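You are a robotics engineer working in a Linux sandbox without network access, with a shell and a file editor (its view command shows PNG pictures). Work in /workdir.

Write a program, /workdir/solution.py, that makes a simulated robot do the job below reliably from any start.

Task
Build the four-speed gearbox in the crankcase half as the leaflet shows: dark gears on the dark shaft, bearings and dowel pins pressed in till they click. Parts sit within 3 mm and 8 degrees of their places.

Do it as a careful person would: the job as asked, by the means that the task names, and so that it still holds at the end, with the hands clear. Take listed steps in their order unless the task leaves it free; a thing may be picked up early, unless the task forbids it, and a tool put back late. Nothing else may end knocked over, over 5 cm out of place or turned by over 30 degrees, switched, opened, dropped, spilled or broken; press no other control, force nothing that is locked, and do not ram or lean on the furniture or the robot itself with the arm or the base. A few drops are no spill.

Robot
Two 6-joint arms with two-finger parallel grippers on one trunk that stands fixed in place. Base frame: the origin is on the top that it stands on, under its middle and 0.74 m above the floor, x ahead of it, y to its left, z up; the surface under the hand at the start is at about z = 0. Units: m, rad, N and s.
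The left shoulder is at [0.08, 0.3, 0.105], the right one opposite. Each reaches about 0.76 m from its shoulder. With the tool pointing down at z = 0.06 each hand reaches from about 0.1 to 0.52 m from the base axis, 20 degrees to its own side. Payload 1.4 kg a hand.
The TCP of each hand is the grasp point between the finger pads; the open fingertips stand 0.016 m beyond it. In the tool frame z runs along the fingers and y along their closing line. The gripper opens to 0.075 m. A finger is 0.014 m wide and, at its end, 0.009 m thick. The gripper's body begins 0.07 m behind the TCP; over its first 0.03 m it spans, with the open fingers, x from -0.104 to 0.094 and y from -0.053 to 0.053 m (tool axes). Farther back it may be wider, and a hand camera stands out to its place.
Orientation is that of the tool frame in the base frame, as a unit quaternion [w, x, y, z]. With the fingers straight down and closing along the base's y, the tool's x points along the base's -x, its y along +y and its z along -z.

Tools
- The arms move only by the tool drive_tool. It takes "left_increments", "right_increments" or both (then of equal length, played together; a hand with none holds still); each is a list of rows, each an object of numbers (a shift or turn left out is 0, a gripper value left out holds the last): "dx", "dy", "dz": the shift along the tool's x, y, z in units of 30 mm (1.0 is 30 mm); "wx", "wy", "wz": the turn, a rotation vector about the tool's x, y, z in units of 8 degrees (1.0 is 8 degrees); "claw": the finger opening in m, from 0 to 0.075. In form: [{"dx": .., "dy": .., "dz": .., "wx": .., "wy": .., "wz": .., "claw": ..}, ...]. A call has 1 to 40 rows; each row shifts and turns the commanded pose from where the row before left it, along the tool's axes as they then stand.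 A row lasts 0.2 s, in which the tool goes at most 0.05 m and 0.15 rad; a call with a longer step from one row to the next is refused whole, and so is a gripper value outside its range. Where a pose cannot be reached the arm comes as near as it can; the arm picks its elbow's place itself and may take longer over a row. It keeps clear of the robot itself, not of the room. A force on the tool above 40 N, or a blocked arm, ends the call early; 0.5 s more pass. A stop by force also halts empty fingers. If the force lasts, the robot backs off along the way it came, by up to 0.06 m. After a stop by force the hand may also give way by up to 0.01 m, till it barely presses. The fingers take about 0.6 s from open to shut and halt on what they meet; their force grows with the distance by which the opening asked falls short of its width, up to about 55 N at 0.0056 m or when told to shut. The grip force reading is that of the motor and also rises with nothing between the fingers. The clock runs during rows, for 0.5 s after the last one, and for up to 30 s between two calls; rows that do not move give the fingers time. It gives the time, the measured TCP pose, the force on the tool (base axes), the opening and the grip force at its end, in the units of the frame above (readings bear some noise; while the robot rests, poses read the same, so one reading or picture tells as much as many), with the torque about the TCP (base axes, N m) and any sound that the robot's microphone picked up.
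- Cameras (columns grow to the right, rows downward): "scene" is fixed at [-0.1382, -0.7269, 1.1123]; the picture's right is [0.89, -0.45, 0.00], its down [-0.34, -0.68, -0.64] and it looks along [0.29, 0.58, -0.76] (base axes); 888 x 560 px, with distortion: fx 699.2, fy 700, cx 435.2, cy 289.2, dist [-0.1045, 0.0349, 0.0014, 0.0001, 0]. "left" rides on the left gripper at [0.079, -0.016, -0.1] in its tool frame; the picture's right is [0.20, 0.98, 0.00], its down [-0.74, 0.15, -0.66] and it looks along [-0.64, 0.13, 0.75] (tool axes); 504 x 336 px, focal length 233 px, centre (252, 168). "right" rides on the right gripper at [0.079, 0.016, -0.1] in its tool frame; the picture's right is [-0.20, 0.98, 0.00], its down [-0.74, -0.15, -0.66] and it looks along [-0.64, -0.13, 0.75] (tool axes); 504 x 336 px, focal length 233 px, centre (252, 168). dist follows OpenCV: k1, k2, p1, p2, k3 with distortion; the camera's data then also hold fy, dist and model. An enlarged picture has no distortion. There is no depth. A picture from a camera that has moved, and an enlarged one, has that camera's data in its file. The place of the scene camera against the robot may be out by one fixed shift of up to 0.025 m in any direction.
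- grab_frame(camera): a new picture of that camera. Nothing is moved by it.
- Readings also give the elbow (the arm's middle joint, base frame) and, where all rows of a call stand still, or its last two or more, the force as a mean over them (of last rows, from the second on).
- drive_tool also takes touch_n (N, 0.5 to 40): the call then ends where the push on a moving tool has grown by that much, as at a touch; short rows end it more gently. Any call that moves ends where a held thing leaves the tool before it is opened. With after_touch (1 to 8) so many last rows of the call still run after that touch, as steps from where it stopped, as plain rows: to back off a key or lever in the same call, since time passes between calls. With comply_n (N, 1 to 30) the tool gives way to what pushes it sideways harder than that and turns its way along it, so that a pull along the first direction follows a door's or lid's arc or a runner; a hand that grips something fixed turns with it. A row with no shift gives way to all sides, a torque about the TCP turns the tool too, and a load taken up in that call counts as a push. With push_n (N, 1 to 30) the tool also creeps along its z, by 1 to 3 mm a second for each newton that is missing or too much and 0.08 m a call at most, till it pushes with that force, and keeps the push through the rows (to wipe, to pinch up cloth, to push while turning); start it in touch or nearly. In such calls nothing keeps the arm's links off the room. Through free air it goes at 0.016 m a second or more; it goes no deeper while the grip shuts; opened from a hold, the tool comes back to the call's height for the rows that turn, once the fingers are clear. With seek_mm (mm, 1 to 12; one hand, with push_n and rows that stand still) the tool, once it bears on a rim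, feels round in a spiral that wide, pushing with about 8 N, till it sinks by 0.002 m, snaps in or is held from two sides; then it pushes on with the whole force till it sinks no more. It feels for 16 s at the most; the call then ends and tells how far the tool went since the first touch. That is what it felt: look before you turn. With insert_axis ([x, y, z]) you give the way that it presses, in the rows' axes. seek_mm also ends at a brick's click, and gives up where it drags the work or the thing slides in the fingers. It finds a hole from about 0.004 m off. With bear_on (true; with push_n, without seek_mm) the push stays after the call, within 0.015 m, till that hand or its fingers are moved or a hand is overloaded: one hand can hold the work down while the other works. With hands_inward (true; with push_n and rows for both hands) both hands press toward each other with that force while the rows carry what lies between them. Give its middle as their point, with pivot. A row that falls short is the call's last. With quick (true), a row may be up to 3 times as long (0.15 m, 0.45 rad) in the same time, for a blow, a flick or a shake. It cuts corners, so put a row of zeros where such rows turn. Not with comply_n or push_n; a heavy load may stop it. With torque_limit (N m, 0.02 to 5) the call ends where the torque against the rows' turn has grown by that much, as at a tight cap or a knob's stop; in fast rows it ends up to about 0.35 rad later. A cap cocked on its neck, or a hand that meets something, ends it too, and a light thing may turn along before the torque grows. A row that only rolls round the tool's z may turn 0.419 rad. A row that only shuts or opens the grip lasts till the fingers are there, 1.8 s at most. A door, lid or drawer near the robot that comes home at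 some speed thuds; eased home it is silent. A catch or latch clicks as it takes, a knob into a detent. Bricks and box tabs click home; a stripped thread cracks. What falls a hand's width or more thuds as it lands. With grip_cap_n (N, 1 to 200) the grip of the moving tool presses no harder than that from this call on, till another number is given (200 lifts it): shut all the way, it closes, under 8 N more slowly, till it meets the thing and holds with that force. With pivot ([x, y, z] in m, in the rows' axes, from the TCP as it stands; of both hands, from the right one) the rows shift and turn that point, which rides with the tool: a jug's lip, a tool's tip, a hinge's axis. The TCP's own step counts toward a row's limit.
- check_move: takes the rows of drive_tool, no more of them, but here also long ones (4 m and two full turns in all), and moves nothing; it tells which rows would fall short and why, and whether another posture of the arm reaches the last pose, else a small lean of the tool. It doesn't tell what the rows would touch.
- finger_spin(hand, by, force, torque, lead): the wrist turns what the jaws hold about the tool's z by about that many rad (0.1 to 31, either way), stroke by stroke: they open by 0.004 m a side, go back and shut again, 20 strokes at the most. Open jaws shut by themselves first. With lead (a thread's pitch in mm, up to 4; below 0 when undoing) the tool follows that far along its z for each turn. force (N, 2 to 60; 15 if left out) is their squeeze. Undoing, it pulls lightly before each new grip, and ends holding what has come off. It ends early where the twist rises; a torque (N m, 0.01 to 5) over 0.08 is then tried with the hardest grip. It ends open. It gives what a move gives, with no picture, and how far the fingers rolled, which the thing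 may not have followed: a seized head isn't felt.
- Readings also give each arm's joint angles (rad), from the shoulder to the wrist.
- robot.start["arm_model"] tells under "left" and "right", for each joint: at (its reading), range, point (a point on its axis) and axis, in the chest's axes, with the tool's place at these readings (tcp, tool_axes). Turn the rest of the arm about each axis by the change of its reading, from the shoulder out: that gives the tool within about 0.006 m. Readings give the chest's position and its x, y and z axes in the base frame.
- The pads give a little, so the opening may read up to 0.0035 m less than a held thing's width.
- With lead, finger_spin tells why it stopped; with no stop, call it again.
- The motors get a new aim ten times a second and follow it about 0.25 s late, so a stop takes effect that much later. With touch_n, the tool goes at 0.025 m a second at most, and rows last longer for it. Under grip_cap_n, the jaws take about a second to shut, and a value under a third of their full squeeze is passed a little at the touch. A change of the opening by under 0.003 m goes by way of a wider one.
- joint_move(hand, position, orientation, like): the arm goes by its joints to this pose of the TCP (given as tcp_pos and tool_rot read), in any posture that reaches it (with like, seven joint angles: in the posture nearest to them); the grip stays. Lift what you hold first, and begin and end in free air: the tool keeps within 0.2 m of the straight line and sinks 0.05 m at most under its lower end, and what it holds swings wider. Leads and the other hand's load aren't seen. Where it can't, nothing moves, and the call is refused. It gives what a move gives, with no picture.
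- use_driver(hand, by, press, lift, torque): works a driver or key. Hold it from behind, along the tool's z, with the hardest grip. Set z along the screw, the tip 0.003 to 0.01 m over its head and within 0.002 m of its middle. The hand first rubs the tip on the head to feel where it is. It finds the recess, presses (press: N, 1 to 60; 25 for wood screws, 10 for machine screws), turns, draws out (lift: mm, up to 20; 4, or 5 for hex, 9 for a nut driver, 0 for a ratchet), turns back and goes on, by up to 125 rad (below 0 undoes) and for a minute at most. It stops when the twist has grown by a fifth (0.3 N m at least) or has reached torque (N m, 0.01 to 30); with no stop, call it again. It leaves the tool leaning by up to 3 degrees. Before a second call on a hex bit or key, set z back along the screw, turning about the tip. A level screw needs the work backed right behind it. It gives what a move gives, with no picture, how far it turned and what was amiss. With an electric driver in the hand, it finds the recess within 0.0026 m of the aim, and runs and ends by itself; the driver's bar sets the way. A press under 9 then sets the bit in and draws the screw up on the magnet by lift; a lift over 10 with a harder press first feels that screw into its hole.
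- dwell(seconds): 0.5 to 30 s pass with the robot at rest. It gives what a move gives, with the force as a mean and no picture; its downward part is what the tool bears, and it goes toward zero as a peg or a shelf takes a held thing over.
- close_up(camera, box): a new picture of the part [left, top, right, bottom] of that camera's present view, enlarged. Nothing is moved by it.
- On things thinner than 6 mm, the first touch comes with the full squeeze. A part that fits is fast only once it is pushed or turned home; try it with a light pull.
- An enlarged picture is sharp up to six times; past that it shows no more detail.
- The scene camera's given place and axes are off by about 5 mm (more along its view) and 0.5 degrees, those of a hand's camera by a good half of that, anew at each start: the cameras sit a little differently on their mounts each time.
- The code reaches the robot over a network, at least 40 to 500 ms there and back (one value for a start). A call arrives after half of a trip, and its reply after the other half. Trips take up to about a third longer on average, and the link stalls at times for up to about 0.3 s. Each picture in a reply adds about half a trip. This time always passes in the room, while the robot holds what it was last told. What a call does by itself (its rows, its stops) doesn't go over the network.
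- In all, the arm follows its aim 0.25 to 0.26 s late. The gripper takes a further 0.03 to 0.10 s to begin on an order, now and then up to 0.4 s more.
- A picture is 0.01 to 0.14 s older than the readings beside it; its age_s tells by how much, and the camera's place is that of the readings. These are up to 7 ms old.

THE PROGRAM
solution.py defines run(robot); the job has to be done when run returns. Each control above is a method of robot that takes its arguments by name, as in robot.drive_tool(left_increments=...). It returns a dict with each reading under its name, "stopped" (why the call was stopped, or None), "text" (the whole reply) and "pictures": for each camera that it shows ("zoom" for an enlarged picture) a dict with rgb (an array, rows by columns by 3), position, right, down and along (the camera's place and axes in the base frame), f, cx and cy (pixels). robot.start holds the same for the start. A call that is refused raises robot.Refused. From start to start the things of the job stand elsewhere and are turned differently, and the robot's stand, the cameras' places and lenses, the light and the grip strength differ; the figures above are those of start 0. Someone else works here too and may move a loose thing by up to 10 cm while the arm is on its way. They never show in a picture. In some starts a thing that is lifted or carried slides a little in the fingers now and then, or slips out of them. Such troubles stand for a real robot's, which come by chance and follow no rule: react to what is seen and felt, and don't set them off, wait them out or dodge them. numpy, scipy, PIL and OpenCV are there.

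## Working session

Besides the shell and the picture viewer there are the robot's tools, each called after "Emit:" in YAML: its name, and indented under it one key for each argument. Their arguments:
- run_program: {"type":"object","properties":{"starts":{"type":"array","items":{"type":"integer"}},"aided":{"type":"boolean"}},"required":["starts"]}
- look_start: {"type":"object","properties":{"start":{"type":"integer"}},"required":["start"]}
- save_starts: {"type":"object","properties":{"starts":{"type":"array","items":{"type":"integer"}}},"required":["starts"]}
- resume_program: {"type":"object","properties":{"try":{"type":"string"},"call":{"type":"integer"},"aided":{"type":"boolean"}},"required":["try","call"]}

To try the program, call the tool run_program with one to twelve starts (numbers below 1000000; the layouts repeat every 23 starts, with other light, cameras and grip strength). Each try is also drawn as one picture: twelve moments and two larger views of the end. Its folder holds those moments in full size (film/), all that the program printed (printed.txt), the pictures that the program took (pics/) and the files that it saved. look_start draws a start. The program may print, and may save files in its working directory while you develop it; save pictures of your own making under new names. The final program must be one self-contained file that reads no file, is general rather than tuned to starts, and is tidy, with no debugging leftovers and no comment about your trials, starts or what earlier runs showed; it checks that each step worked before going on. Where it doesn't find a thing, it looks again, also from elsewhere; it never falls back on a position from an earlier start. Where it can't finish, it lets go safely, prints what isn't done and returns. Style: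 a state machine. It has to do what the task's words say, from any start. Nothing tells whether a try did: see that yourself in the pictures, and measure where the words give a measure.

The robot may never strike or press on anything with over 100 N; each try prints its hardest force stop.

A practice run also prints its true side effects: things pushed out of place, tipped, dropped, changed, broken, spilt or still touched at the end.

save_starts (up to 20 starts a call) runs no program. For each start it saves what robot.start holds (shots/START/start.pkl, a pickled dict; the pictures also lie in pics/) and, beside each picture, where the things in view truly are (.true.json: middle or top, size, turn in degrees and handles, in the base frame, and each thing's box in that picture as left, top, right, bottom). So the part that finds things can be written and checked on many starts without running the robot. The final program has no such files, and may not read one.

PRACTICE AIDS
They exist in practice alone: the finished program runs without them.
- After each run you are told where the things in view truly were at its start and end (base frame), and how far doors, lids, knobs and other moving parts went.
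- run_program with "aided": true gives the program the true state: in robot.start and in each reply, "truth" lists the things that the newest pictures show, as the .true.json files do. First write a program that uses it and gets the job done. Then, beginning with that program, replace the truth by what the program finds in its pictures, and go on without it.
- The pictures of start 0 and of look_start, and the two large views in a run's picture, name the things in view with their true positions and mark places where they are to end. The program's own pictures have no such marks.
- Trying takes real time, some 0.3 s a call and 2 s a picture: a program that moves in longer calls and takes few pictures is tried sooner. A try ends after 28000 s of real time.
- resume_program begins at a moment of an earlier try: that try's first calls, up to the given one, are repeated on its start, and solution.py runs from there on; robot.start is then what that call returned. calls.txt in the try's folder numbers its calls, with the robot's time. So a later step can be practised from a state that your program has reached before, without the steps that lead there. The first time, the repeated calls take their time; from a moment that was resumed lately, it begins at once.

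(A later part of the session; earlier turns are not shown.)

```bash
cd /workdir; cat src/f_planner.py src/g_search.py
```

```text
# ---------------------------------------------------------------- room to move

def column(frame, top, radius=0.0, half=(0.0, 0.0), slope=0.0):
    """An obstacle that rises from the bench: a rounded box in plan, whose top may slope along its x."""
    return [*frame[:2, 3], np.arctan2(frame[1, 0], frame[0, 0]), *half, radius, top, slope]


def gaps(columns, balls):
    """How far each ball (x, y, z, radius) is beside and above each column."""
    x, y, yaw, half_u, half_v, radius, top, slope = columns.T.astype(np.float32)
    balls = balls.astype(np.float32)[..., None]
    dx, dy = balls[..., 0, :] - x, balls[..., 1, :] - y
    u, v = dx * np.cos(yaw) + dy * np.sin(yaw), dy * np.cos(yaw) - dx * np.sin(yaw)
    beside = np.hypot(np.maximum(np.abs(u) - half_u, 0), np.maximum(np.abs(v) - half_v, 0)) - radius
    above = balls[..., 2, :] - top - slope * np.clip(u, -half_u, half_u)
    return beside - balls[..., 3, :], above - balls[..., 3, :]


def clearances(columns, beside, above):
    """The distance from each column to the nearest ball."""
    above = above / np.hypot(1, columns[:, 7]).astype(np.float32)
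    return np.where(above > 0, np.hypot(np.maximum(beside, 0), above), np.maximum(beside, above)).min(-2)


def hand_balls(side, opening):
    """Balls that cover the fingers, the gripper's body and its camera, in the tool frame."""
    half, balls = opening / 2 / MM, []
    heights, backs, thicknesses = np.array(Fingers.SECTIONS[::-1]).T
    for z in (TIP / MM, 9, 2, -5, -12, -20, -28, -36, -45, -53):
        back, thick = np.interp(z, heights, backs) - 1, max(np.interp(z, heights, thicknesses), 7)
        balls += [(x, sign * (half + y), z, 0) for x in np.linspace(back, 5, int((5 - back) / 11) + 2)
                  for y in (0, thick) for sign in (-1, 1)]
    wide = max(49, half + 21)
    balls += [(x, y, -66, 5) for x in np.linspace(-99, 5, 11) for y in np.linspace(-wide, wide, 11)]
    balls += [(x, y, -85, 10) for x in (-94, -47, 0) for y in (-43, 0, 43)]
    balls += [(-44, 0, z, 32) for z in (-110, -140)] + [(-44, 0, -175, 45), (79, -16 * side, -111, 17)]
    balls += [(x, -x * side / 5, -117, 6) for x in (0, 15, 30, 45, 58)]
    return np.array(balls) * MM


def part_balls(shape, frame):
    balls = []
    for radius, low, high in shape.drums:
        if high - low > 3 * radius:
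            balls += [(0, 0, z, radius) for z in np.linspace(low + radius, high - radius, 6)]
        else:
            balls += [(*point, 0) for z in (low, high) for point in circle(radius, z, np.inf)[0]]
    return moved_balls(frame, np.array(balls))


def moved_balls(frames, balls):
    centres = apply(frames, balls[:, :3])
    return np.concatenate([centres, np.broadcast_to(balls[:, 3:], centres[..., :1].shape)], -1)


class Bench:
    """What is known to be on the bench."""
    CARD_WIDTH, CARD_DEPTH, CARD_HEIGHT = 0.43, 0.19, 0.27

    def __init__(self, arms):
        self.arms, self.case, self.card, self.holder = arms, None, None, None
        self.loose, self.built = [], []

    def columns(self, without=None):
        columns = [column(np.eye(4), 0, 5.0), column(np.eye(4), 1.0, 0.06)]
        for arm in self.arms:
            columns += [column(arm.foot, 0.15, 0.045), column(arm.foot, 0.004, half=(0.036, 0.1))]
        if self.case is None:
            return np.array(columns)
        x, y, half_x, half_y, top = np.array(Case.BOARD) * MM
        columns.append(column(self.case @ pose([x, y, 0]), top, half=(half_x, half_y)))
        for start, end in zip(CASE.outline * MM, np.roll(CASE.outline, 1, 0) * MM):
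            wall = self.case @ pose([*(start + end) / 2, 0]) @ about(2, np.arctan2(*(end - start)[::-1]))
            columns.append(column(wall, Case.RIM * MM, 3 * MM, (np.linalg.norm(end - start) / 2, 0)))
        for hole, (_, _, top, _, radius) in Case.HOLES.items():
            columns.append(column(self.case @ CASE.spot(hole, 0), top * MM, radius * MM))
        half = np.array([self.CARD_DEPTH, self.CARD_WIDTH]) / 2
        columns.append(column(self.card @ pose([half[0], 0, 0]), self.CARD_HEIGHT / 2, 3 * MM, half,
                              self.CARD_HEIGHT / self.CARD_DEPTH))
        columns.append(column(self.card @ pose([self.CARD_DEPTH + 0.2, 0, 0]), 2.0, half=(0.2, 2.0)))
        if self.holder is not None:
            columns.append(column(self.holder, 0.015, 2 * MM, (0.11, 0.045)))
        for part in self.loose + self.built:
            if part is not without:
                for radius, low, high in part.shape.drums:
                    ends = apply(part.frame, [low * UP, high * UP])
                    run = ends[1] - ends[0]
                    columns.append(column(pose(ends.mean(0)) @ about(2, np.arctan2(run[1], run[0])),
                                          ends[:, 2].max() + radius * np.sin(lean(part.frame)), radius,
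                                          (np.hypot(*run[:2]) / 2, 0)))
        return np.array(columns)

    def fixed_blockers(self):
        card = Convex([(x / MM, y / MM, z / MM) for y in (-0.19, 0.19) for x, z in (
            (0.01, 0), (self.CARD_DEPTH, 0), (self.CARD_DEPTH, self.CARD_HEIGHT))])
        return [(CASE, self.case), (card, self.card)] + [(part.shape, part.frame) for part in self.built]

    def blockers(self, without=None):
        return [(CASE, self.case)] + [(part.shape, part.frame) for part in self.loose + self.built if part is not without]


def near(columns, points, distance):
    beside, _ = gaps(columns, np.c_[points, np.zeros(len(points))])
    return columns[beside.min(0) < distance]


TILTS = np.array([-15, -10, -5, 0, 5, 10, 15, 20, 25, 30, 34, 38, 42]) * DEG
SPINS = np.arange(-180, 180, 12) * DEG
PICK_PLAY, RELEASE_PLAY, MARGIN = 7 * MM, 4 * MM, 2.2 * MM


def standing_holds(kind):
    """The poses in the tool frame of a part that is gripped standing, with the tool tilted by each of TILTS."""
    holds = []
    for tilt in TILTS:
        across = (-0.5 + 6 * np.sin(tilt)) * MM
        corner = max((TIP_BACK - across) * np.sin(tilt), (TIP_FRONT - across) * np.sin(tilt))
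        holds.append(inverse(pose((kind.grip + corner) * UP) @ about(1, -tilt) @ DOWN @ pose([-across, 0, -TIP])))
    return np.array(holds)


def pressing_holds(kind):
    """The same for a part that the lowest edge of the fingertips touches in the middle of its top."""
    edges = np.interp(TILTS, [-4 * DEG, 4 * DEG], [TIP_BACK, TIP_FRONT])
    return np.array([inverse(pose(kind.shape.height * UP) @ about(1, -tilt) @ DOWN @ pose([-edge, 0, -TIP]))
                     for tilt, edge in zip(TILTS, edges)])


@dataclass
class Rating:
    """For each hold and each of SPINS: the cost of bringing the part there, and how far above it the hand must stop."""
    cost: np.ndarray
    short: np.ndarray


def rate(arm, bench, goal, holds, opening, rise, sights, without=None, allowed=0.0):
    """Rates the ways of holding a part at goal; the hand must be free to rise, and should see the sights."""
    frames = goal @ about(2, SPINS) @ inverse(holds)[:, None]
    joints = arm.joints_for(frames)
    room = np.minimum(joint_room(joints), joint_room(arm.joints_for(raised(frames, rise))))
    cost, short = np.full(room.shape, np.inf), np.zeros(room.shape)
    columns = near(bench.columns(without), goal[None, :3, 3], 0.17)
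    balls, blockers = hand_balls(arm.side, opening), bench.blockers(without)
    blockers = [(shape, inverse(frame)) for shape, frame in blockers if np.linalg.norm(frame[:2, 3] - goal[:2, 3]) < 0.15]
    for index in zip(*np.nonzero(room > 0.03)):
        beside, above = gaps(columns, moved_balls(frames[index], balls))
        short[index] = max(0.0, np.where(beside < MARGIN, MARGIN - above, 0).max())
        if short[index] > allowed:
            continue
        crowding = np.exp(-clearances(columns, beside, above + short[index]) / (6 * MM)).sum()
        eye = apply(raised(frames[index], rise) @ arm.mount, np.zeros(3))
        hidden = np.any([shape.hides(apply(back, sights), apply(back, eye), -MM) for shape, back in blockers]
                        + [np.zeros(len(sights), bool)], 0).mean()
        twisted = (joints[index][5] / 2.5) ** 2 + (joints[index][4] - np.pi / 2) ** 2
        cost[index] = 3 * crowding + short[index] / (8 * MM) + 2 * hidden + twisted + 2 * np.exp(-room[index] / 0.06)
    return Rating(cost, short)


def aloft(arm, frame, height, radius):
    """The joints for a frame brought up to a height and in to a radius, pitched outward as far as that needs."""
    outward = (frame[:3, 3] - shoulder(arm.side)) * [1, 1, 0]
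    place = frame[:3, 3] - unit(outward) * max(np.linalg.norm(outward) - radius, 0) + max(height - frame[2, 3], 0) * UP
    frames = np.array([pose(place, rotation(np.cross(unit(outward), UP) * pitch) @ frame[:3, :3])
                       for pitch in np.arange(0, 80, 4) * DEG])
    joints = arm.joints_for(frames)
    return joints[np.argmax(np.minimum(joint_room(joints), 0.04))]


def paced(arm, corners):
    """Postures along a chain of corners, one for each row, starting and ending slowly."""
    fine = np.vstack([np.linspace(start, end, 30) for start, end in zip(corners, corners[1:])])
    frames = links(arm.side, fine)[-1]
    shifts = np.linalg.norm(np.diff(frames[:, :3, 3], axis=0), axis=1)
    turns = np.linalg.norm(np.diff(frames[:, :3, :3], axis=0), axis=(1, 2)) / np.sqrt(2)
    rows = np.r_[0, np.cumsum(np.maximum(shifts / 0.036, turns / 0.115) + 1e-9)]
    count = int(rows[-1]) + 3
    pace = np.minimum(np.minimum(np.arange(count), np.arange(count)[::-1]) + 1, 3.0)
    stations = np.cumsum(pace) / pace.sum() * rows[-1]
    return np.stack([np.interp(stations, rows, angles) for angles in fine.T], 1)


def route(arm, bench, goal, balls):
    """A path to the goal posture that goes up, across above all loose things and down again."""
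    start, end, columns = arm.tool, arm.calibration.tool(goal), bench.columns()
    hang = max(frame[2, 3] - apply(frame, balls[:, :3])[:, 2].min() for frame in (start, end))
    short_hop = bool(np.linalg.norm(start[:2, 3] - end[:2, 3]) < 0.05)
    best, best_slack = None, -np.inf
    for height in [0.0] * short_hop + [0.135 + hang, 0.165 + hang, 0.2 + hang]:
        for radius in (1.0, 0.33):
            corners = [arm.joints, aloft(arm, start, height, 1.0), aloft(arm, start, height, radius),
                       aloft(arm, end, height, radius), aloft(arm, end, height, 1.0), goal]
            if np.isnan(corners).any():
                continue
            path = paced(arm, corners)
            stations = np.vstack([arm.joints, (np.vstack([arm.joints, path[:-1]]) + path) / 2, path])
            frames = arm.calibration.tool(stations)
            nearby = near(columns, frames[:, :3, 3], 0.17)
            clear = np.array([clearances(nearby, *gaps(nearby, moved_balls(frame, balls))).min() for frame in frames])
            wanted = np.minimum.reduce([np.full(len(clear), 0.025)] + [
                clear[index] - 3 * MM + 0.15 * np.linalg.norm(frames[:, :3, 3] - frames[index, :3, 3], axis=1)
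                for index in (0, -1)])
            slack = (clear - wanted).min()
            if slack >= 0:
                return path
            if slack > best_slack:
                best, best_slack = path, slack
    if best is None:
        raise Interrupted("no way there")
    return best


def vantage(arm, point, height):
    """A posture from which the hand camera overlooks the bench round a point."""
    outward = (point - shoulder(arm.side)) * [1, 1, 0]
    place = shoulder(arm.side) * [1, 1, 0] + unit(outward) * np.clip(np.linalg.norm(outward) - 0.13, 0.15, 0.4)
    return aloft(arm, pose(place) @ about(2, np.arctan2(outward[1], outward[0])) @ DOWN, height, 1.0)
# ---------------------------------------------------------------- finding parts

GRID = 4 * MM
LEAST_EVIDENCE = {name: 12 if name == "dowel pin" else 35 for name in KINDS}
ON_BENCH = np.array([3 * MM, 3 * MM, 4 * MM, 0.6 * DEG, 0.6 * DEG, 1])


def tint_scores(view, kind, feet):
    """For parts standing at these places: is the kind's tint at its marks, and not beside its outline?"""
    away = unit((feet - view.eye) * [1, 1, 0])[:, None]
    aside = np.cross(away, UP)
    shape, tall = kind.shape, kind.shape.height > 30 * MM
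    beside = [(side * (radius + 5 * MM), 0, height) for radius, low, high in (shape.drums[:3] if tall else shape.drums[-1:])
              for height in np.arange(high - 2 * MM, low, -25 * MM) for side in (-1, 1)]
    beside += [(0, (shape.drums[0][0] if tall else shape.radius) + 6 * MM, shape.height), (0, -shape.radius - 6 * MM, 0)]
    beside = np.array(beside)
    outside = feet[:, None] + beside[:, :1] * aside + beside[:, 1:2] * away + beside[:, 2:] * UP
    inside = view.tinted(feet[:, None] + kind.marks, TINTS[kind.tint]).mean(1)
    return inside * (1 - view.tinted(outside, TINTS[kind.tint]).mean(1))


def weigh(view, name, fit):
    """The evidence that a fit gives for a kind of part: outline explained, given that the tint agrees."""
    kind = KINDS[name]
    whole = len(kind.shape.edges(apply(inverse(fit.frame), view.eye))[0])
    marks = apply(fit.frame, kind.marks)
    marks = marks[view.sees(marks)]
    if fit.count < 0.55 * whole or not len(marks) or view.tinted(marks[None], TINTS[kind.tint]).mean() < 0.25:
        return 0.0
    return max(fit.quality - 0.45, 0) * fit.count * kind.shape.spacing / MM


def brightness(view, kind, frame):
    return float(np.median(sample(view.rgb, view.project(apply(frame, kind.marks))[None])))


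def detect(view, region, names):
    """The standing parts of these kinds that a view shows within a region (a grid of places on the bench)."""
    parts = []
    shown = view.contains(view.project(region + 0.02 * UP), -10)
    for name in names:
        kind = KINDS[name]
        feet = region + (HOLDER_FOOT if name in IN_HOLDER else 0) * UP
        scores = np.zeros(region.shape[:2], np.float32)
        if shown.any():
            scores[shown] = np.concatenate([tint_scores(view, kind, chunk) for chunk in np.array_split(feet[shown], 4)])
        scores = 0.5 * scores + 0.5 * cv2.blur(scores, (3, 3))
        peaks = (scores >= cv2.dilate(scores, np.ones((7, 7)))) & (scores > 0.2)
        feet = feet[peaks][np.argsort(-scores[peaks])]
        for foot in feet[view.sees(feet + kind.shape.height * 0.8 * UP)][:8]:
            fit = locate(view, kind.shape, pose(foot), ON_BENCH, 8 * MM, 2, level=True)
            frame = pose(view.on_plane(view.project(fit.frame[:3, 3]), foot[2]), upright(fit.frame)[:3, :3])
            parts.append(Part(name, frame, weigh(view, name, fit), brightness(view, kind, fit.frame)))
    return [part for part in parts if part.evidence > 0]


def distinct(parts):
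    """Of parts that claim the same place, the one with the most evidence."""
    kept = []
    for part in sorted(parts, key=lambda part: -part.evidence):
        if all(np.linalg.norm(part.place - other.place) > part.shape.radius + other.shape.radius for other in kept):
            kept.append(part)
    return kept


def paired(shafts):
    """The two shafts that stand side by side in their holder, the darker one as the main shaft."""
    pairs = [(a, b) for a in shafts for b in shafts
             if a.brightness < b.brightness and abs(np.linalg.norm(a.place - b.place) - HOLDER_PITCH) < 7 * MM]
    pair = max(pairs, key=lambda pair: pair[0].evidence * pair[1].evidence, default=())
    return [Part(name, shaft.frame, shaft.evidence, shaft.brightness) for name, shaft in zip(IN_HOLDER, pair)]


def grid(low, high):
    """Places on the bench between two corners."""
    return np.stack(np.meshgrid(np.arange(low[0], high[0], GRID), np.arange(low[1], high[1], GRID), [0.0]), -1)[:, :, 0]


def box(frame, radius, height):
    return apply(frame, [(x, y, z) for x in (-radius, radius) for y in (-radius, radius) for z in (0, height)])


def beam(start, end, radius):
    length = np.linalg.norm(end - start) / MM
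    return Turned([(0, length), (radius, length), (radius, 0)], spacing=1e3), pose(start, swing(UP, unit(end - start)))


class Lookout:
    """The scene camera. The bench frame is its frame, levelled by the case."""
    CASE_SPREAD = [0.02, 0.02, 0.02, 1 * DEG, 1 * DEG, 0.1]

    def __init__(self, robot, arms, bench):
        self.robot, self.arms, self.bench = robot, arms, bench
        self.whole = View(robot.start["pictures"]["scene"])

    def look(self, points=None):
        view = take_picture(self.robot, "scene", self.whole, points)
        view.pose = self.whole.pose
        view.blockers = [beam(np.zeros(3), UP, 30)]
        for arm in self.arms:
            frames = links(arm.side, arm.joints)
            chain = [shoulder(arm.side) * [1, 1, 0]] + [frame[:3, 3] for frame in frames]
            view.blockers += [beam(start, end, 48) for start, end in zip(chain, chain[1:])]
        return view

    def find_case(self):
        """Finds the case and levels the camera by it; tells whether it was seen."""
        view = self.look()
        anchors = [pose([x, y, 0]) @ about(2, yaw * DEG) for x in (0.28, 0.44) for y in np.arange(-0.56, 0.5, 0.16)
                   for yaw in range(-24, 25, 6)]
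        anchors = [frame for frame in anchors if view.contains(view.project(frame[:3, 3]))]
        hits = sorted((hit for frame in anchors for hit in slide(view, CASE, frame, 0.09, 2, level=True)),
                      key=lambda hit: -hit[0])
        fits = [refine([view], CASE, frame, self.CASE_SPREAD, 2) for _, frame in hits[:10]]
        if not fits:
            return False
        frame = max(fits, key=lambda fit: (fit.quality - 0.45) * fit.count).frame
        fit = refine([self.look(box(frame @ pose(CASE.middle), 0.1, 0))], CASE, frame, self.CASE_SPREAD, 6)
        if fit.quality < 0.55 or fit.count < 300:
            return False
        self.bench.case = upright(raised(fit.frame, -fit.frame[2, 3]))
        self.whole.pose = self.bench.case @ inverse(fit.frame) @ self.whole.pose
        return True

    def find_card(self):
        """Finds the foot of the leaflet's card: the first long edge on the bench behind the case."""
        behind, beside = np.arange(0.115, 0.27, 2 * MM), np.arange(-0.34, 0.34, 5 * MM)
        places = np.stack(np.meshgrid(behind, beside, [0.0], indexing="ij"), -1)[:, :, 0] + self.bench.case[:3, 3]
        view = self.look()
        colours = np.log(sample(view.rgb, view.project(places)) + 12)
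        steps = np.linalg.norm(colours[4:] - colours[:-4], axis=-1)
        strength = np.median(steps[:, np.abs(beside) < 0.19], axis=1)
        row = np.argmax(strength > 0.5 * strength.max())
        row += np.argmax(strength[row:row + 5])
        along = np.where(view.sees(places[row + 2]), np.minimum(steps[row], strength[row]), 0.6 * strength[row])
        middle = np.argmax(np.convolve(along, np.ones(int(0.39 / (5 * MM))), "same") * (np.abs(beside) < 0.08))
        self.bench.card = pose(places[row + 2, middle])

    def tiles(self):
        """Enlarged views that cover the bench round the case, each with its middle."""
        for middle in (np.array([x, self.bench.case[1, 3] + y, 0]) for x in (0.22, 0.52) for y in (-0.32, 0, 0.32)):
            if self.whole.contains(self.whole.project(box(pose(middle), 0.1, 0))).any():
                view = self.look(box(pose(middle), 0.165, 0.03))
                view.blockers += self.bench.fixed_blockers()
                yield view, middle
```

```bash
cd /workdir; sed -n 1,290p src/h_job.py
```

```text
# ---------------------------------------------------------------- choosing how to handle a part

LOOK_RISE, HOVER = 22 * MM, 5.5 * MM
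TAP_PATTERN = [radius * MM * np.array([np.cos(2.4 * tap), np.sin(2.4 * tap), 0])
               for tap, radius in enumerate([0, 0, 1.2, 1.4, 1.6, 1.8, 2.0, 2.3, 2.6, 2.9, 3.2, 3.5])]


@dataclass
class Plan:
    """Which arm takes which part, how it holds it, and how it is turned where it is picked and put."""
    arm: Arm
    part: Part
    hold: np.ndarray
    pick_spin: float
    goal: np.ndarray
    short: float
    cost: float
    relay: bool = False


def pick_rise(kind):
    return kind.shape.height - kind.grip + LOOK_RISE


def level_frame(frame):
    return pose(frame[:3, 3])


def rate_pick(arm, bench, part, holds):
    kind = part.kind
    sights = apply(part.frame, circle(kind.shape.drums[0][0], kind.shape.height, np.inf)[0])
    return rate(arm, bench, level_frame(part.frame), holds, min(kind.width + 2 * PICK_PLAY, WIDEST), pick_rise(kind),
                sights, part, 1.5 * MM)


def rate_step(arm, bench, step, holds):
    sights = apply(bench.case @ CASE.spot(step.hole, step.entry), circle(8 * MM, 0, np.inf)[0])
    allowed = 0.03 if step.threaded else 9 * MM if step.pressed else 2 * MM
    return rate(arm, bench, bench.case @ step.spot, holds, KINDS[step.kind].width + 2 * RELEASE_PLAY,
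                step.depth + LOOK_RISE, sights, allowed=allowed)


def combine(arm, part, holds, pick, goal, put):
    """The cheapest plan that picks and puts with one and the same hold."""
    costs = pick.cost.min(1) + put.cost.min(1) + ((TILTS - 8 * DEG) / (18 * DEG)) ** 2
    hold = np.argmin(costs)
    spin = np.argmin(put.cost[hold])
    return Plan(arm, part, holds[hold], SPINS[np.argmin(pick.cost[hold])], goal @ about(2, SPINS[spin]),
                put.short[hold, spin], costs[hold])


def free_places(bench, part, count):
    """Free places on the bench for a part, between the arms and near the case."""
    case, columns = bench.case[:3, 3], bench.columns(part)[1:]
    places = grid((0.16, case[1] - 0.35), (0.44, case[1] + 0.35))[::4, ::4].reshape(-1, 3)
    room = gaps(columns, np.c_[places, np.full(len(places), part.shape.radius)])[0].min(1)
    reach = np.max([np.linalg.norm(places - arm.foot[:3, 3], axis=1) for arm in bench.arms], 0)
    costs, chosen = reach + np.exp(-room / 0.02), []
    for _ in range(count):
        chosen.append(places[np.argmin(costs)])
        costs = np.where(np.linalg.norm(places - chosen[-1], axis=1) < 0.05, np.inf, costs)
    return chosen


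def plan_step(bench, step, parts, current):
    """The best way to bring one of these parts to its place, if need be by way of a free place on the bench."""
    holds = standing_holds(KINDS[step.kind])
    puts = {arm: rate_step(arm, bench, step, holds) for arm in bench.arms}
    picks = {(arm, part): rate_pick(arm, bench, part, holds) for arm in bench.arms for part in parts}

    def direct(arm, part, pick):
        return combine(arm, part, holds, pick, bench.case @ step.spot, puts[arm])
    plans = [direct(arm, part, pick) for (arm, part), pick in picks.items()]
    if min(plan.cost for plan in plans) > 9:
        for part in parts:
            for place in free_places(bench, part, 3):
                moved = Part(part.name, pose(place))
                bench.loose.remove(part)
                stops = {arm: rate_pick(arm, bench, moved, holds) for arm in bench.arms}
                bench.loose.append(part)
                onward = min(direct(arm, moved, stop).cost for arm, stop in stops.items())
                for arm, stop in stops.items():
                    plan = combine(arm, part, holds, picks[arm, part], moved.frame, stop)
                    plan.cost, plan.relay = 0.6 * plan.cost + onward + 3, True
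                    plans.append(plan)
    return min(plans, key=lambda plan: plan.cost + 0.5 * (plan.arm is not current))


# ---------------------------------------------------------------- the job

class State(Enum):
    SURVEY = auto()
    CHOOSE = auto()
    SEARCH = auto()
    APPROACH = auto()
    GRASP = auto()
    CARRY = auto()
    ALIGN = auto()
    ENTER = auto()
    INSERT = auto()
    RELEASE = auto()
    PRESS = auto()
    CHECK = auto()
    SET_DOWN = auto()
    RECOVER = auto()
    RETIRE = auto()
    DONE = auto()


class Job:
    """The state machine: each state is a method that returns the next state."""
    SWINGS = [-1.7, -0.6, 0.4]
    PART_SPREAD = [6 * MM, 6 * MM, 6 * MM, 2 * DEG, 2 * DEG, 1]
    CASE_SPREAD = [0.02, 0.02, 0.02, 4 * DEG, 4 * DEG, 6 * DEG]

    def __init__(self, robot):
        self.robot = robot
        self.arms = [Arm(robot, "left"), Arm(robot, "right")]
        self.bench = Bench(self.arms)
        self.lookout = Lookout(robot, self.arms, self.bench)
        self.steps = leaflet_steps()
        self.arm = self.plan = self.held = self.clue = self.unseen = None
        self.tries = self.taps = 0

    def run(self):
        state = State.SURVEY
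        while state is not State.DONE:
            try:
                state = getattr(self, state.name.lower())()
            except (Interrupted, self.robot.Refused):
                state = State.RECOVER if state not in (State.RECOVER, State.RETIRE) else State.DONE
        for step in self.steps:
            print(f"Not done: {step.kind} ({step.hole}).")

    @property
    def step(self):
        return self.steps[0]

    # ---- moves

    def travel(self, arm, joints, opening=None):
        balls = hand_balls(arm.side, max(arm.opening, opening or 0))
        if self.held is not None and arm is self.arm:
            balls = np.vstack([balls, part_balls(self.plan.part.shape, self.held)])
        arm.follow(route(arm, self.bench, joints, balls), opening, rest=2)

    def park(self, inward=-0.6):
        """Folds both arms up high, swung inward by an angle."""
        for arm in self.arms:
            joints = np.array([inward, -0.3, 1.1, 1.5, np.pi / 2, 0])
            if np.abs(arm.joints - joints).max() > 0.1:
                self.travel(arm, joints)
        self.arm = None

    def use(self, arm):
        """Makes this the working arm; on its first use it takes its bearings from the case."""
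        if arm is not self.arm:
            if self.arm is not None:
                self.park()
            self.arm = arm
        if arm.calibration.learnt_at is None:
            self.travel(arm, vantage(arm, apply(self.bench.case, CASE.middle), 0.18))
            arm.find_fingers()
            self.sight_case(0.05)
            self.sight_case()

    # ---- looks

    def hand_view(self, points, without=None):
        view = self.arm.look(points)
        view.blockers += self.bench.blockers(without)
        if self.held is not None and without is not self.plan.part:
            view.blockers.append((self.plan.part.shape, self.arm.tool @ self.held))
        return view

    def sight_case(self, radius=0.012):
        """Corrects the working arm's calibration by a look at the case; tells whether it was seen."""
        case = self.bench.case
        view = self.hand_view(box(case @ pose(CASE.middle), 0.08 + radius, 0))
        view.blockers = [blocker for blocker in view.blockers if blocker[0] is not CASE]
        fit = locate(view, CASE, case, self.CASE_SPREAD, radius)
        if fit.quality < 0.7:
            fit = locate(view, CASE, case, self.CASE_SPREAD, radius, 6, starts=variants(view, CASE, case, 4 * DEG, 0.05))
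        if fit.quality < 0.56 or fit.count < 100:
            return False
        self.arm.learn([view], fit, case, [0.2 * MM] * 3 + [0.1 * DEG] * 3)
        return True

    def sight_loose(self, part, radius, first):
        """Looks at a standing part and corrects its place and the calibration; tells whether it was seen."""
        view = self.hand_view(box(part.frame, part.shape.radius + radius, part.shape.height), part)
        fit = locate(view, part.shape, upright(part.frame), self.PART_SPREAD, radius)
        if fit.quality < 0.5 or fit.count < 25:
            return False
        foot = HOLDER_FOOT if part.name in IN_HOLDER and part.frame[2, 3] > HOLDER_FOOT / 2 else 0
        expected = pose([*part.frame[:2, 3], foot], upright(fit.frame)[:3, :3])
        unmoved = first and np.linalg.norm((fit.frame - part.frame)[:2, 3]) < 0.015
        sway = 2 * DEG if foot else 0.4 * DEG
        self.arm.learn([view], fit, expected, [3 * MM if unmoved else 1] * 2 + [0.5 * MM, sway, sway, 10])
        grip = apply(fit.frame, part.kind.grip * UP)
        part.frame = pose([*grip[:2], foot], upright(fit.frame)[:3, :3])
        return True

    def sight_held(self, radius, points=()):
        """Measures how the part sits in the fingers; gives the view, or None if the part is not seen there."""
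        part, tool = self.plan.part, self.arm.tool
        view = self.hand_view([*box(tool @ self.held, part.shape.radius + radius, part.shape.height), *points], part)
        tool = self.arm.tool
        fit = locate(view, part.shape, tool @ self.held, [3 * MM] * 3 + [4 * DEG] * 2 + [1], radius)
        if fit.quality < 0.5 or fit.count < 25:
            return None
        self.held = inverse(tool) @ fit.frame
        self.plan.hold = pose(self.held[:3, 3], swing(self.plan.hold[:3, 2], self.held[:3, 2]) @ self.plan.hold[:3, :3])
        view.blockers.append((part.shape, fit.frame))
        return view

    def shaft(self, hole):
        return next(part for part in self.bench.built if part.name == hole + " shaft")

    def sight_shaft(self, view, shaft):
        """Measures how a built-in shaft leans."""
        blockers = view.blockers
        view.blockers = [blocker for blocker in blockers if blocker[1] is not shaft.frame]
        foot = shaft.frame[:3, 3]
        spread, fits = [0.3 * MM, 0.3 * MM, 0.7 * MM, 3 * DEG, 3 * DEG, 1], []
        for _, frame in slide(view, shaft.shape, shaft.frame, 6 * MM, 3):
            top = apply(frame, shaft.shape.height * UP)
            start = pose(foot, swing(shaft.frame[:3, 2], unit(top - foot)) @ shaft.frame[:3, :3])
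            fits.append(refine([view], shaft.shape, start, spread, 4, shaft.frame))
        view.blockers = blockers
        fit = max(fits, key=lambda fit: fit.quality, default=Fit(shaft.frame))
        if fit.quality > 0.5 and fit.count >= 25:
            shaft.frame = pose(foot, swing(fit.frame[:3, 2], unit(apply(fit.frame, shaft.shape.height * UP) - foot))
                               @ fit.frame[:3, :3])

    # ---- finding things

    def missing(self):
        wanted = [step.kind for step in self.steps]
        found = [part.name for part in self.bench.loose]
        return [name for name in KINDS if found.count(name) < wanted.count(name)]

    def take_stock(self, found):
        """Adds finds to the loose parts, keeping as many of each kind as are still wanted."""
        bench, wanted = self.bench, [step.kind for step in self.steps]
        if bench.holder is None:
            pair = paired([part for part in found if part.name in IN_HOLDER])
            found = [part for part in found if part.name not in IN_HOLDER] + pair
            if pair:
                along = unit(pair[1].place - pair[0].place)
                bench.holder = pose([*pair[0].place, 0]) @ about(2, np.arctan2(*along[::-1])) @ pose([0.082, -0.012, 0])
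        parts = distinct(bench.loose + [part for part in found if part.evidence > LEAST_EVIDENCE[part.name]])
        bench.loose = [part for name in KINDS for part in [p for p in parts if p.name == name][:wanted.count(name)]]

    def hand_tiles(self, middles):
        """Views from the nearer hand over these places, each with its middle."""
        for middle in middles:
            self.use(min(self.arms, key=lambda arm: np.linalg.norm(middle - arm.foot[:3, 3]) - 0.12 * (arm is self.arm)))
            near_case = np.linalg.norm(middle - self.bench.case[:3, 3]) < 0.25
            self.travel(self.arm, vantage(self.arm, middle, 0.18 if near_case else 0.15), WIDEST)
            view = self.arm.look(box(pose(middle), 0.11, 0.05))
            view.blockers += self.bench.fixed_blockers()
            yield view, middle

    def rounds(self):
        """Ever wider rounds of views: where a part was lost, from the scene camera, and from the hands."""
        if self.clue is not None:
            yield self.hand_tiles([self.clue])
        for inward in self.SWINGS[:2]:
            self.park(inward)
            yield self.lookout.tiles()
        middles = [np.array([x, self.bench.case[1, 3] + y, 0]) for x in (0.17, 0.35, 0.53)
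                   for y in (-0.36, -0.18, 0, 0.18, 0.36)]
        while middles:
            gains = [np.sum(np.linalg.norm(self.unseen - middle, axis=1) < 0.11) for middle in middles]
            yield self.hand_tiles([middles.pop(int(np.argmax(gains)))])

    def survey(self):
        for arm in self.arms:
            arm.follow(paced(arm, [arm.joints, aloft(arm, arm.tool, 0.15, 1.0)]))
        for inward in self.SWINGS:
            self.park(inward)
            if self.lookout.find_case():
                self.lookout.find_card()
                return State.SEARCH
        return State.RETIRE

    def search(self):
        case = self.bench.case[:3, 3]
        places = grid((0.1, case[1] - 0.45), (0.62, case[1] + 0.42))[::5, ::5].reshape(-1, 3)
```

```bash
cd /workdir; sed -n 290,520p src/h_job.py; cat dev/hooks.py dev/build.py
```

```text
        places = grid((0.1, case[1] - 0.45), (0.62, case[1] + 0.42))[::5, ::5].reshape(-1, 3)
        columns = self.bench.columns()[1:]
        self.unseen = places[gaps(columns, np.c_[places, np.zeros(len(places))])[0].min(1) > 0.01]
        for views in self.rounds():
            found = []
            for view, middle in views:
                found += detect(view, grid(middle - 0.18, middle + 0.18), self.missing())
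                self.unseen = self.unseen[~(view.sees(self.unseen) & view.sees(self.unseen + 0.02 * UP))]
            self.take_stock(found)
            if not self.missing():
                break
        self.clue = None
        return State.RETIRE if self.step.kind in self.missing() and not self.candidates() else State.CHOOSE

    def candidates(self):
        return [part for part in self.bench.loose if part.name == self.step.kind]

    # ---- one part

    def choose(self):
        if not self.steps or self.tries > 5:
            return State.RETIRE
        parts = self.candidates()
        if not parts:
            return State.SEARCH
        self.tries += 1
        self.plan = plan_step(self.bench, self.step, parts, self.arm)
        if not np.isfinite(self.plan.cost):
            return State.RETIRE
        self.use(self.plan.arm)
        return State.APPROACH

    def pick_frame(self):
        plan = self.plan
        return level_frame(plan.part.frame) @ about(2, plan.pick_spin) @ inverse(plan.hold)

    def approach(self):
        arm, part = self.arm, self.plan.part
        opening = min(part.kind.width + 2 * PICK_PLAY, WIDEST)
        self.travel(arm, arm.joints_for(raised(self.pick_frame(), pick_rise(part.kind))), opening)
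        expected = part.place
        if not self.sight_loose(part, 0.025, True):
            self.bench.loose.remove(part)
            self.clue = np.array([*expected, 0])
            return State.SEARCH
        return State.GRASP if np.linalg.norm(part.place - expected) < 0.015 else State.CHOOSE

    def grasp(self):
        arm, part = self.arm, self.plan.part
        tips, rise = TIP * UP, pick_rise(part.kind) - 0.014
        arm.line(raised(self.pick_frame(), rise))
        arm.centre(tips, apply(raised(self.pick_frame(), rise), tips), 0, (1.5 * MM, 4 * MM))
        arm.line(raised(self.pick_frame(), 4 * MM), stride=0.007)
        if not self.sight_loose(part, 8 * MM, False):
            raise Interrupted("the part is not between the fingers")
        arm.centre(tips, apply(self.pick_frame(), tips), 0, (1 * MM, 0.8 * MM))
        arm.grip(0)
        if abs(arm.opening - part.kind.width) > 5 * MM:
            raise Interrupted("the grip is not the part's width")
        self.held = inverse(arm.tool) @ part.frame
        self.bench.loose.remove(part)
        self.taps = 0
        arm.line(raised(arm.tool, LOOK_RISE), stride=0.006)
        if self.sight_held(6 * MM) is None:
            raise Interrupted("the part is not seen in the fingers")
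        return State.SET_DOWN if self.plan.relay else State.CARRY

    def tool_at(self, height, centre=None):
        """The tool frame that has the held part this high above its goal, and over another centre if one is given."""
        frame = raised(self.plan.goal, height)
        if centre is not None:
            frame[:2, 3] = centre[:2]
        return frame @ inverse(self.plan.hold)

    def mouth(self):
        """The middle of the hole's rim or of the shaft's end."""
        if self.step.threaded:
            shaft = self.shaft(self.step.hole)
            return apply(shaft.frame, shaft.shape.height * UP)
        return apply(self.plan.goal, self.step.depth * UP)

    def carry(self):
        arm, step, part = self.arm, self.step, self.plan.part
        frame = self.tool_at(step.depth + LOOK_RISE)
        away = unit((self.mouth() - apply(frame @ arm.mount, np.zeros(3))) * [1, 1, 0])
        frames = np.array([pose(away * share * max(part.shape.radius - 8 * MM, 0) * step.threaded) @ frame
                           for share in (1, 0.5, 0)])
        joints = arm.joints_for(frames)
        self.travel(arm, joints[np.argmax(np.minimum(joint_room(joints), 0.02))])
        if not self.sight_case():
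            raise Interrupted("the case is not seen")
        view = self.sight_held(8 * MM, box(pose(self.mouth()), 0.012, -0.02))
        if view is None:
            raise Interrupted("the part is not seen in the fingers")
        if step.threaded:
            self.sight_shaft(view, self.shaft(step.hole))
        if step.threaded:
            arm.line(self.tool_at(step.depth + LOOK_RISE - 5 * MM, self.mouth()))
        arm.line(self.tool_at(step.depth + HOVER, self.mouth()), stride=6 * MM)
        return State.ALIGN

    def height(self):
        """How far the held part's foot is above its goal."""
        return (self.arm.tool @ self.plan.hold)[2, 3] - self.plan.goal[2, 3]

    def align(self):
        """Brings the held part over the mouth; after a miss it aims a little to one side."""
        arm, target = self.arm, self.mouth() + TAP_PATTERN[self.taps]
        arm.centre(self.plan.hold[:3, 3], target, HOVER, (1.5 * MM, 2.5 * MM))
        for look in range(3):
            if not self.sight_case():
                raise Interrupted("the case is not seen")
            if look == 0 and self.taps and self.sight_held(6 * MM) is None:
                raise Interrupted("the part is not seen in the fingers")
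            before = arm.tool
            arm.centre(self.plan.hold[:3, 3], target, HOVER, (0.6 * MM, 2.5 * MM))
            if np.linalg.norm(twist_between(before, arm.tool)[:3]) < 2 * MM:
                break
        return State.ENTER

    def enter(self):
        arm, step, foot, mouth = self.arm, self.step, self.plan.hold[:3, 3], self.mouth()
        arm.clicked = False
        arm.lower(foot, mouth[2] - 7 * MM)
        if self.height() > step.depth - 2.5 * MM and arm.force[2] < 4:
            arm.lower(foot, mouth[2] - 9 * MM)
        if self.height() < step.depth - 2.5 * MM:
            return State.INSERT
        arm.lower(foot, mouth[2] + HOVER)
        self.taps += 1
        if self.taps == len(TAP_PATTERN):
            raise Interrupted("the part does not enter")
        if self.taps % 3 and not step.threaded:
            return State.ALIGN
        arm.line(raised(arm.tool, LOOK_RISE - HOVER), stride=6 * MM)
        return State.CARRY

    def insert(self):
        arm, step, plan = self.arm, self.step, self.plan
        if step.threaded:
            arm.line(self.tool_at(step.depth - 0.016, self.mouth()), stride=4 * MM, free=False)
        if not step.pressed:
            arm.line(self.tool_at(plan.short - 2 * MM * (plan.short < MM)), stride=5 * MM, free=False)
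        elif plan.short < 2 * MM:
            arm.press()
        return State.RELEASE

    def let_go(self, rise):
        arm, part = self.arm, self.plan.part
        part.frame, self.held = arm.tool @ self.held, None
        arm.ease()
        arm.grip(arm.opening + 2 * RELEASE_PLAY + 2 * MM)
        arm.line(raised(arm.tool, rise), stride=0.008)

    def release(self):
        step, plan = self.step, self.plan
        self.let_go(max(step.depth - self.height(), 0) + pick_rise(plan.part.kind) - 8 * MM)
        plan.part.frame = pose(plan.goal[:3, 3], upright(plan.part.frame)[:3, :3])
        self.bench.built.append(plan.part)
        return State.PRESS if step.pressed and not self.arm.clicked else State.CHECK

    def press(self):
        step, part, bench = self.step, self.plan.part, self.bench
        holds, opening = pressing_holds(part.kind), 0.012 if part.shape.radius > 0.01 else 0.0
        goal = bench.case @ step.spot
        sights = apply(goal, [part.shape.height * UP])
        ratings = [rate(arm, bench, goal, holds, opening, step.depth + LOOK_RISE, sights, part, 3 * MM) for arm in self.arms]
        costs = np.array([rating.cost + (TILTS[:, None] / (12 * DEG)) ** 2 + 3 * (arm is not self.arm)
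                          for arm, rating in zip(self.arms, ratings)])
        which, hold, spin = np.unravel_index(np.argmin(costs), costs.shape)
        arm, frame = self.arms[which], goal @ about(2, SPINS[spin]) @ inverse(holds[hold])
        self.use(arm)
        self.travel(arm, arm.joints_for(raised(frame, step.depth + 0.012)), opening)
        self.sight_case()
        arm.line(raised(frame, step.depth))
        arm.centre(TIP * UP, apply(frame, TIP * UP), step.depth, (1 * MM, 2.5 * MM))
        arm.lower(TIP * UP, apply(frame, TIP * UP)[2])
        arm.clicked = False
        arm.press()
        arm.line(raised(frame, 0.015))
        arm.line(raised(frame, 0.035), opening=part.kind.width + 0.012, rest=2)
        return State.CHECK

    def check(self):
        step, part = self.step, self.plan.part
        self.sight_case()
        view = self.hand_view(box(part.frame, part.shape.radius + 8 * MM, part.shape.height + step.depth * step.threaded), part)
        fit = locate(view, part.shape, part.frame, [2 * MM, 2 * MM, 6 * MM, 3 * DEG, 3 * DEG, 1], 8 * MM)
        self.last_fit = fit
        if part.name in IN_HOLDER and fit.quality > 0.5:
            self.sight_shaft(view, part)
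        self.steps.pop(0)
        self.tries = 0
        return State.CHOOSE

    def set_down(self):
        arm, plan = self.arm, self.plan
        self.travel(arm, arm.joints_for(self.tool_at(LOOK_RISE)))
        if self.sight_held(8 * MM) is None:
            raise Interrupted("the part is not seen in the fingers")
        arm.line(self.tool_at(4 * MM), stride=6 * MM)
        arm.line(self.tool_at(-3 * MM), stride=2 * MM, free=False)
        self.let_go(pick_rise(plan.part.kind))
        plan.part.frame = upright(raised(plan.part.frame, -plan.part.frame[2, 3]))
        self.bench.loose.append(plan.part)
        return State.CHOOSE

    def recover(self):
        arm = self.arm
        self.tries += 1
        if arm is None or self.plan is None or self.tries > 5:
            return State.RETIRE
        if self.held is not None and arm.opening > self.plan.part.kind.width - 5 * MM:
            self.taps = 0
            arm.line(raised(arm.tool, LOOK_RISE))
            return State.SET_DOWN if self.plan.relay else State.CARRY
        if self.held is not None:
            self.clue, self.held = (arm.tool[:3, 3] + self.plan.part.frame[:3, 3]) / 2 * [1, 1, 0], None
        arm.grip(self.plan.part.kind.width + 2 * RELEASE_PLAY)
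        arm.line(raised(arm.tool, max(0.06 - arm.tool[2, 3], 0.005)))
        return State.CHOOSE

    def retire(self):
        self.park()
        return State.DONE


def run(robot):
    Job(robot).run()


# ======== development hooks
import os, time, pickle, traceback, json
np.set_printoptions(precision=1, suppress=True, linewidth=200)
_log = open("log.txt", "w")
_now = {"t": 0.0, "pic": 0, "truth": None, "depth": 0, "job": None, "call": 0, "known": {}}
os.makedirs("ov", exist_ok=True)
def L(*a):
    print(f"{_now['call']:4d} {_now['t']:6.1f}", *a, file=_log, flush=True)
def mm(v): return np.round(np.asarray(v) * 1000, 1)
def dg(v): return np.round(np.degrees(v), 1)
TRUE={'shaft bearing':'bearing','dark main shaft':'main shaft','bright counter shaft':'counter shaft','kick starter shaft':'kick shaft','white-ringed bright gear':'white bright gear',
'red-ringed bright gear':'red bright gear','red-ringed dark gear':'red dark gear','yellow-ringed bright gear':'yellow bright gear','yellow-ringed dark gear':'yellow dark gear',
'blue-ringed bright gear':'blue bright gear','blue-ringed dark gear':'blue dark gear'}
class Spy:
    def __init__(s, r):
        s.r = r; s.start = r.start; s.Refused = r.Refused; s.cmd = {h: s.P(r.start, h) for h in ("left", "right")}; s.rec = []
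    def P(s, rep, h):
        w, x, y, z = rep[h + "_tool_rot"]; return pose(rep[h + "_tcp_pos"], Rotation.from_quat([x, y, z, w]).as_matrix())
    def __getattr__(s, name):
        def call(**k):
            try: rep = getattr(s.r, name)(**k)
            except s.r.Refused as e:
                L("REFUSED", name, e); raise
            _now["call"] += 1
            if "time_s" in rep: _now["t"] = rep["time_s"]
            if rep.get("truth"): _now["truth"] = rep["truth"]
            if name not in ("grab_frame", "close_up"):
                h = "left" if "left_increments" in k or k.get("hand") == "left" else "right"
                for r_ in k.get(h + "_increments", []): s.cmd[h] = nudged(s.cmd[h], (np.array([r_.get(a, 0) for a in ("dx", "dy", "dz", "wx", "wy", "wz")]) * np.repeat([.03, 8 * DEG], 3)).round(4))
                s.rec.append((_now["call"], h, s.cmd[h], s.P(rep, h), rep[h + "_wrist_force"], rep[h + "_wrist_torque"], rep["stopped"]))
                opts = {a: b for a, b in k.items() if "increments" not in a}
                extra = {a: b for a, b in rep.items() if not a.startswith(("left", "right", "chest")) and a not in ("text", "pictures", "time_s", "truth", "stopped")}
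                if VERBOSE or rep["stopped"] or opts or extra:
                    L("    .", name[:5], h[0], len(k.get(h + "_increments", [])), opts or "", "p", mm(rep[h + "_tcp_pos"]), "F", np.array(rep[h + "_wrist_force"]), "w", mm(rep[h + "_gripper_width"]), rep[h + "_grasp_force"], rep["stopped"] or "", extra or "")
                if opts or rep["stopped"]: L("    TEXT", [l for l in rep["text"].split("\n") if not l.startswith(("left", "right", "chest", "time_s", "truth"))])
            return rep
        return call
def _name(shape):
    return next((n for n, k in KINDS.items() if k.shape is shape), type(shape).__name__)
def overlay(view, shape, frame, label):
    im = np.clip(view.rgb[..., ::-1], 0, 255).astype(np.uint8).copy()
    for u in view.project(apply(frame, visible_edges(view, shape, frame)[0])):
        if abs(u).max() < 5000: cv2.circle(im, (int(u[0] * 8), int(u[1] * 8)), 6, (255, 0, 255), -1, cv2.LINE_AA, 3)
    cv2.putText(im, label, (3, 28), 0, .45, (0, 255, 255), 1)
    cv2.imwrite(f"ov/{_now['call']:04d}_{_now['pic'] % 10}.jpg", im); _now["pic"] += 1
def _wrapfit(fn, which):
    def w(view, shape, frame, *a, **k):
        _now["depth"] += 1
        try: fit = fn(view, shape, frame, *a, **k)
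        finally: _now["depth"] -= 1
        if _now["depth"] == 0:
            v = view[0] if isinstance(view, list) else view
            t = twist_between(frame, fit.frame)
            L("  fit", _name(shape), f"q{fit.quality:.2f} n{fit.count}", "d", mm((fit.frame - frame)[:3, 3]), dg(t[3:]), "at", mm(fit.frame[:3, 3]), "z", dg(fit.frame[:2, 2]))
            overlay(v, shape, fit.frame, f"{_name(shape)} {fit.quality:.2f}")
        return fit
    return w
locate = _wrapfit(locate, 0); refine = _wrapfit(refine, 1)
def _quiet(fn):
    def w(*a, **k):
        _now["depth"] += 1
        try: return fn(*a, **k)
        finally: _now["depth"] -= 1
    return w
detect = _quiet(detect); Lookout.find_case = _quiet(Lookout.find_case)
_centre = Arm.centre
def centre(self, point, target, height, tolerance, **k):
    c = _now["call"]; r = _centre(self, point, target, height, tolerance, **k); ch, w = self.fine_change(point, target)
    L("  centre", r, _now["call"] - c, mm((w * np.sign(ch))[[3, 4]]), "h", mm(apply(self.tool, point)[2] - target[2] - height)); _now["target"] = target; return r
Arm.centre = centre
_lower = Arm.lower
def lower(self, point, height, **k):
    _lower(self, point, height, **k); L("  lower", mm(apply(self.tool, point) - _now["target"]), "aim", mm(height - _now["target"][2]), "F", self.force)
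Arm.lower = lower
_nudge = Arm.nudge
def nudge(self, change, rows=1, free=True):
    q = self.joints; _nudge(self, change, rows, free)
    if free and VERBOSE: L("    nudge", mm(change[[1, 3, 4]]), "got", mm(self.joints - q), "sag", mm(self.sag), "band", mm(self.band))
Arm.nudge = nudge
_bear = Arm.bear
def bear(self, n): _bear(self, n); L("  bear", n, self.force, mm(self.tool[:3, 3]), self.clicked)
Arm.bear = bear
_line = Arm.line
def line(self, goal, *a, **k):
    _line(self, goal, *a, **k)
    if not k.get("free", True): L("  contact line miss", mm(apply(self.tool, TIP * UP) - apply(goal, TIP * UP)), "F", self.force)
Arm.line = line
def truth_near(name, place):
    T = [t for t in _now["truth"] or [] if TRUE.get(t["name"], t["name"]) == name]
    if T:
        t = min(T, key=lambda t: np.linalg.norm(np.array(t["centre"][:2]) - place))
        return f"truth {mm(t['centre'])} tilt {t['tilt']} z {mm(t['foot_top_z'])}"
    return ""
def _wrapstate(name):
    fn = getattr(Job, name)
    def w(self):
        _now["job"] = self
        if name == "choose" and self.tries == 0:
            d = {k: v for k, v in self.__dict__.items()}
            save_state(self)
        L(name.upper(), (self.step.kind, self.step.hole) if self.steps and name == "choose" else "")
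        try: r = fn(self)
        except Exception as e:
            L("  EXC", repr(e), [f"{f.name}:{f.lineno}" for f in traceback.extract_tb(e.__traceback__)][1:]); raise
        p = self.plan
        if name in ("survey", "search"):
            L("  case", mm(self.bench.case[:3, 3]) if self.bench.case is not None else None, "card", mm(self.bench.card[:3, 3]) if self.bench.card is not None else None, "missing", self.missing())
            L("  ", "; ".join(f"{q.name} {mm(q.place).round()} {q.evidence:.0f}" for q in self.bench.loose))
        if name == "choose" and r is State.APPROACH:
            L("  plan", p.arm.name, "relay" if p.relay else "", f"cost {p.cost:.1f} tilt {dg(np.pi - lean(p.hold))} spins {dg(p.pick_spin)} {dg(np.arctan2(p.goal[1,0], p.goal[0,0]))} short {mm(p.short)} from {mm(p.part.place)} to {mm(p.goal[:3,3])}")
        if name in ("grasp", "carry") and self.held is not None: L("  hold", mm(p.hold[:3, 3]), dg(p.hold[:2, 2]), "w", mm(self.arm.opening))
        if name in ("enter", "insert"): L("  height", mm(self.height()))
        if name in ("approach", "check"): L("  ", truth_near(p.part.name, p.part.place))
        if STOP_AFTER and name == "check" and 19 - len(self.steps) >= STOP_AFTER: return State.RETIRE
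        return r
    setattr(Job, name, w)
for _s in State:
    if _s is not State.DONE: _wrapstate(_s.name.lower())
def save_state(job):
    n = 19 - len(job.steps)
    arms = [dict(values=a.calibration.values, covariance=a.calibration.covariance, learnt_at=a.calibration.learnt_at, mount=a.mount, stated=a.stated_mount, commanded=a.commanded, sag=a.sag, band=a.band) for a in job.arms]
    b = job.bench
    P = lambda parts: [(q.name, q.frame, q.evidence, q.brightness) for q in parts]
    pickle.dump(dict(n=n, call=_now["call"], arms=arms, case=b.case, card=b.card, holder=b.holder, loose=P(b.loose), built=P(b.built), scene=job.lookout.whole.pose, arm=job.arm.name if job.arm else None), open(f"state{n:02d}.pkl", "wb"))
def run(robot):
    t0 = time.time(); job = Job(Spy(robot))
    import contextlib, io
    try:
        with contextlib.redirect_stdout(io.StringIO()) as out: job.run()
        L(out.getvalue()[:300])
    finally:
        pickle.dump(job.robot.rec, open("rec.pkl", "wb"))
        for a in job.arms: L("calib", a.name, dg(a.calibration.values[:13]), mm(a.calibration.values[13:16]), dg(a.calibration.values[16:19]))
        print("left", len(job.steps), "t", _now["t"], "real", round(time.time() - t0))
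import glob,sys
src='\n\n\n'.join(open(f).read().rstrip('\n') for f in sorted(glob.glob('/workdir/src/*.py')))+'\n'
if len(sys.argv)>1 and sys.argv[1]=='final': open('/workdir/solution.py','w').write(src);sys.exit()
opts=dict(VERBOSE=0,STOP_AFTER=0);extra=''
for a in sys.argv[1:]:
    if '=' in a: k,v=a.split('=',1);opts[k]=eval(v)
    else: extra+=open(a).read()
open('/workdir/solution.py','w').write(src+''.join(f'{k}={v!r}\n' for k,v in opts.items())+open('/workdir/dev/hooks.py').read()+extra)
```

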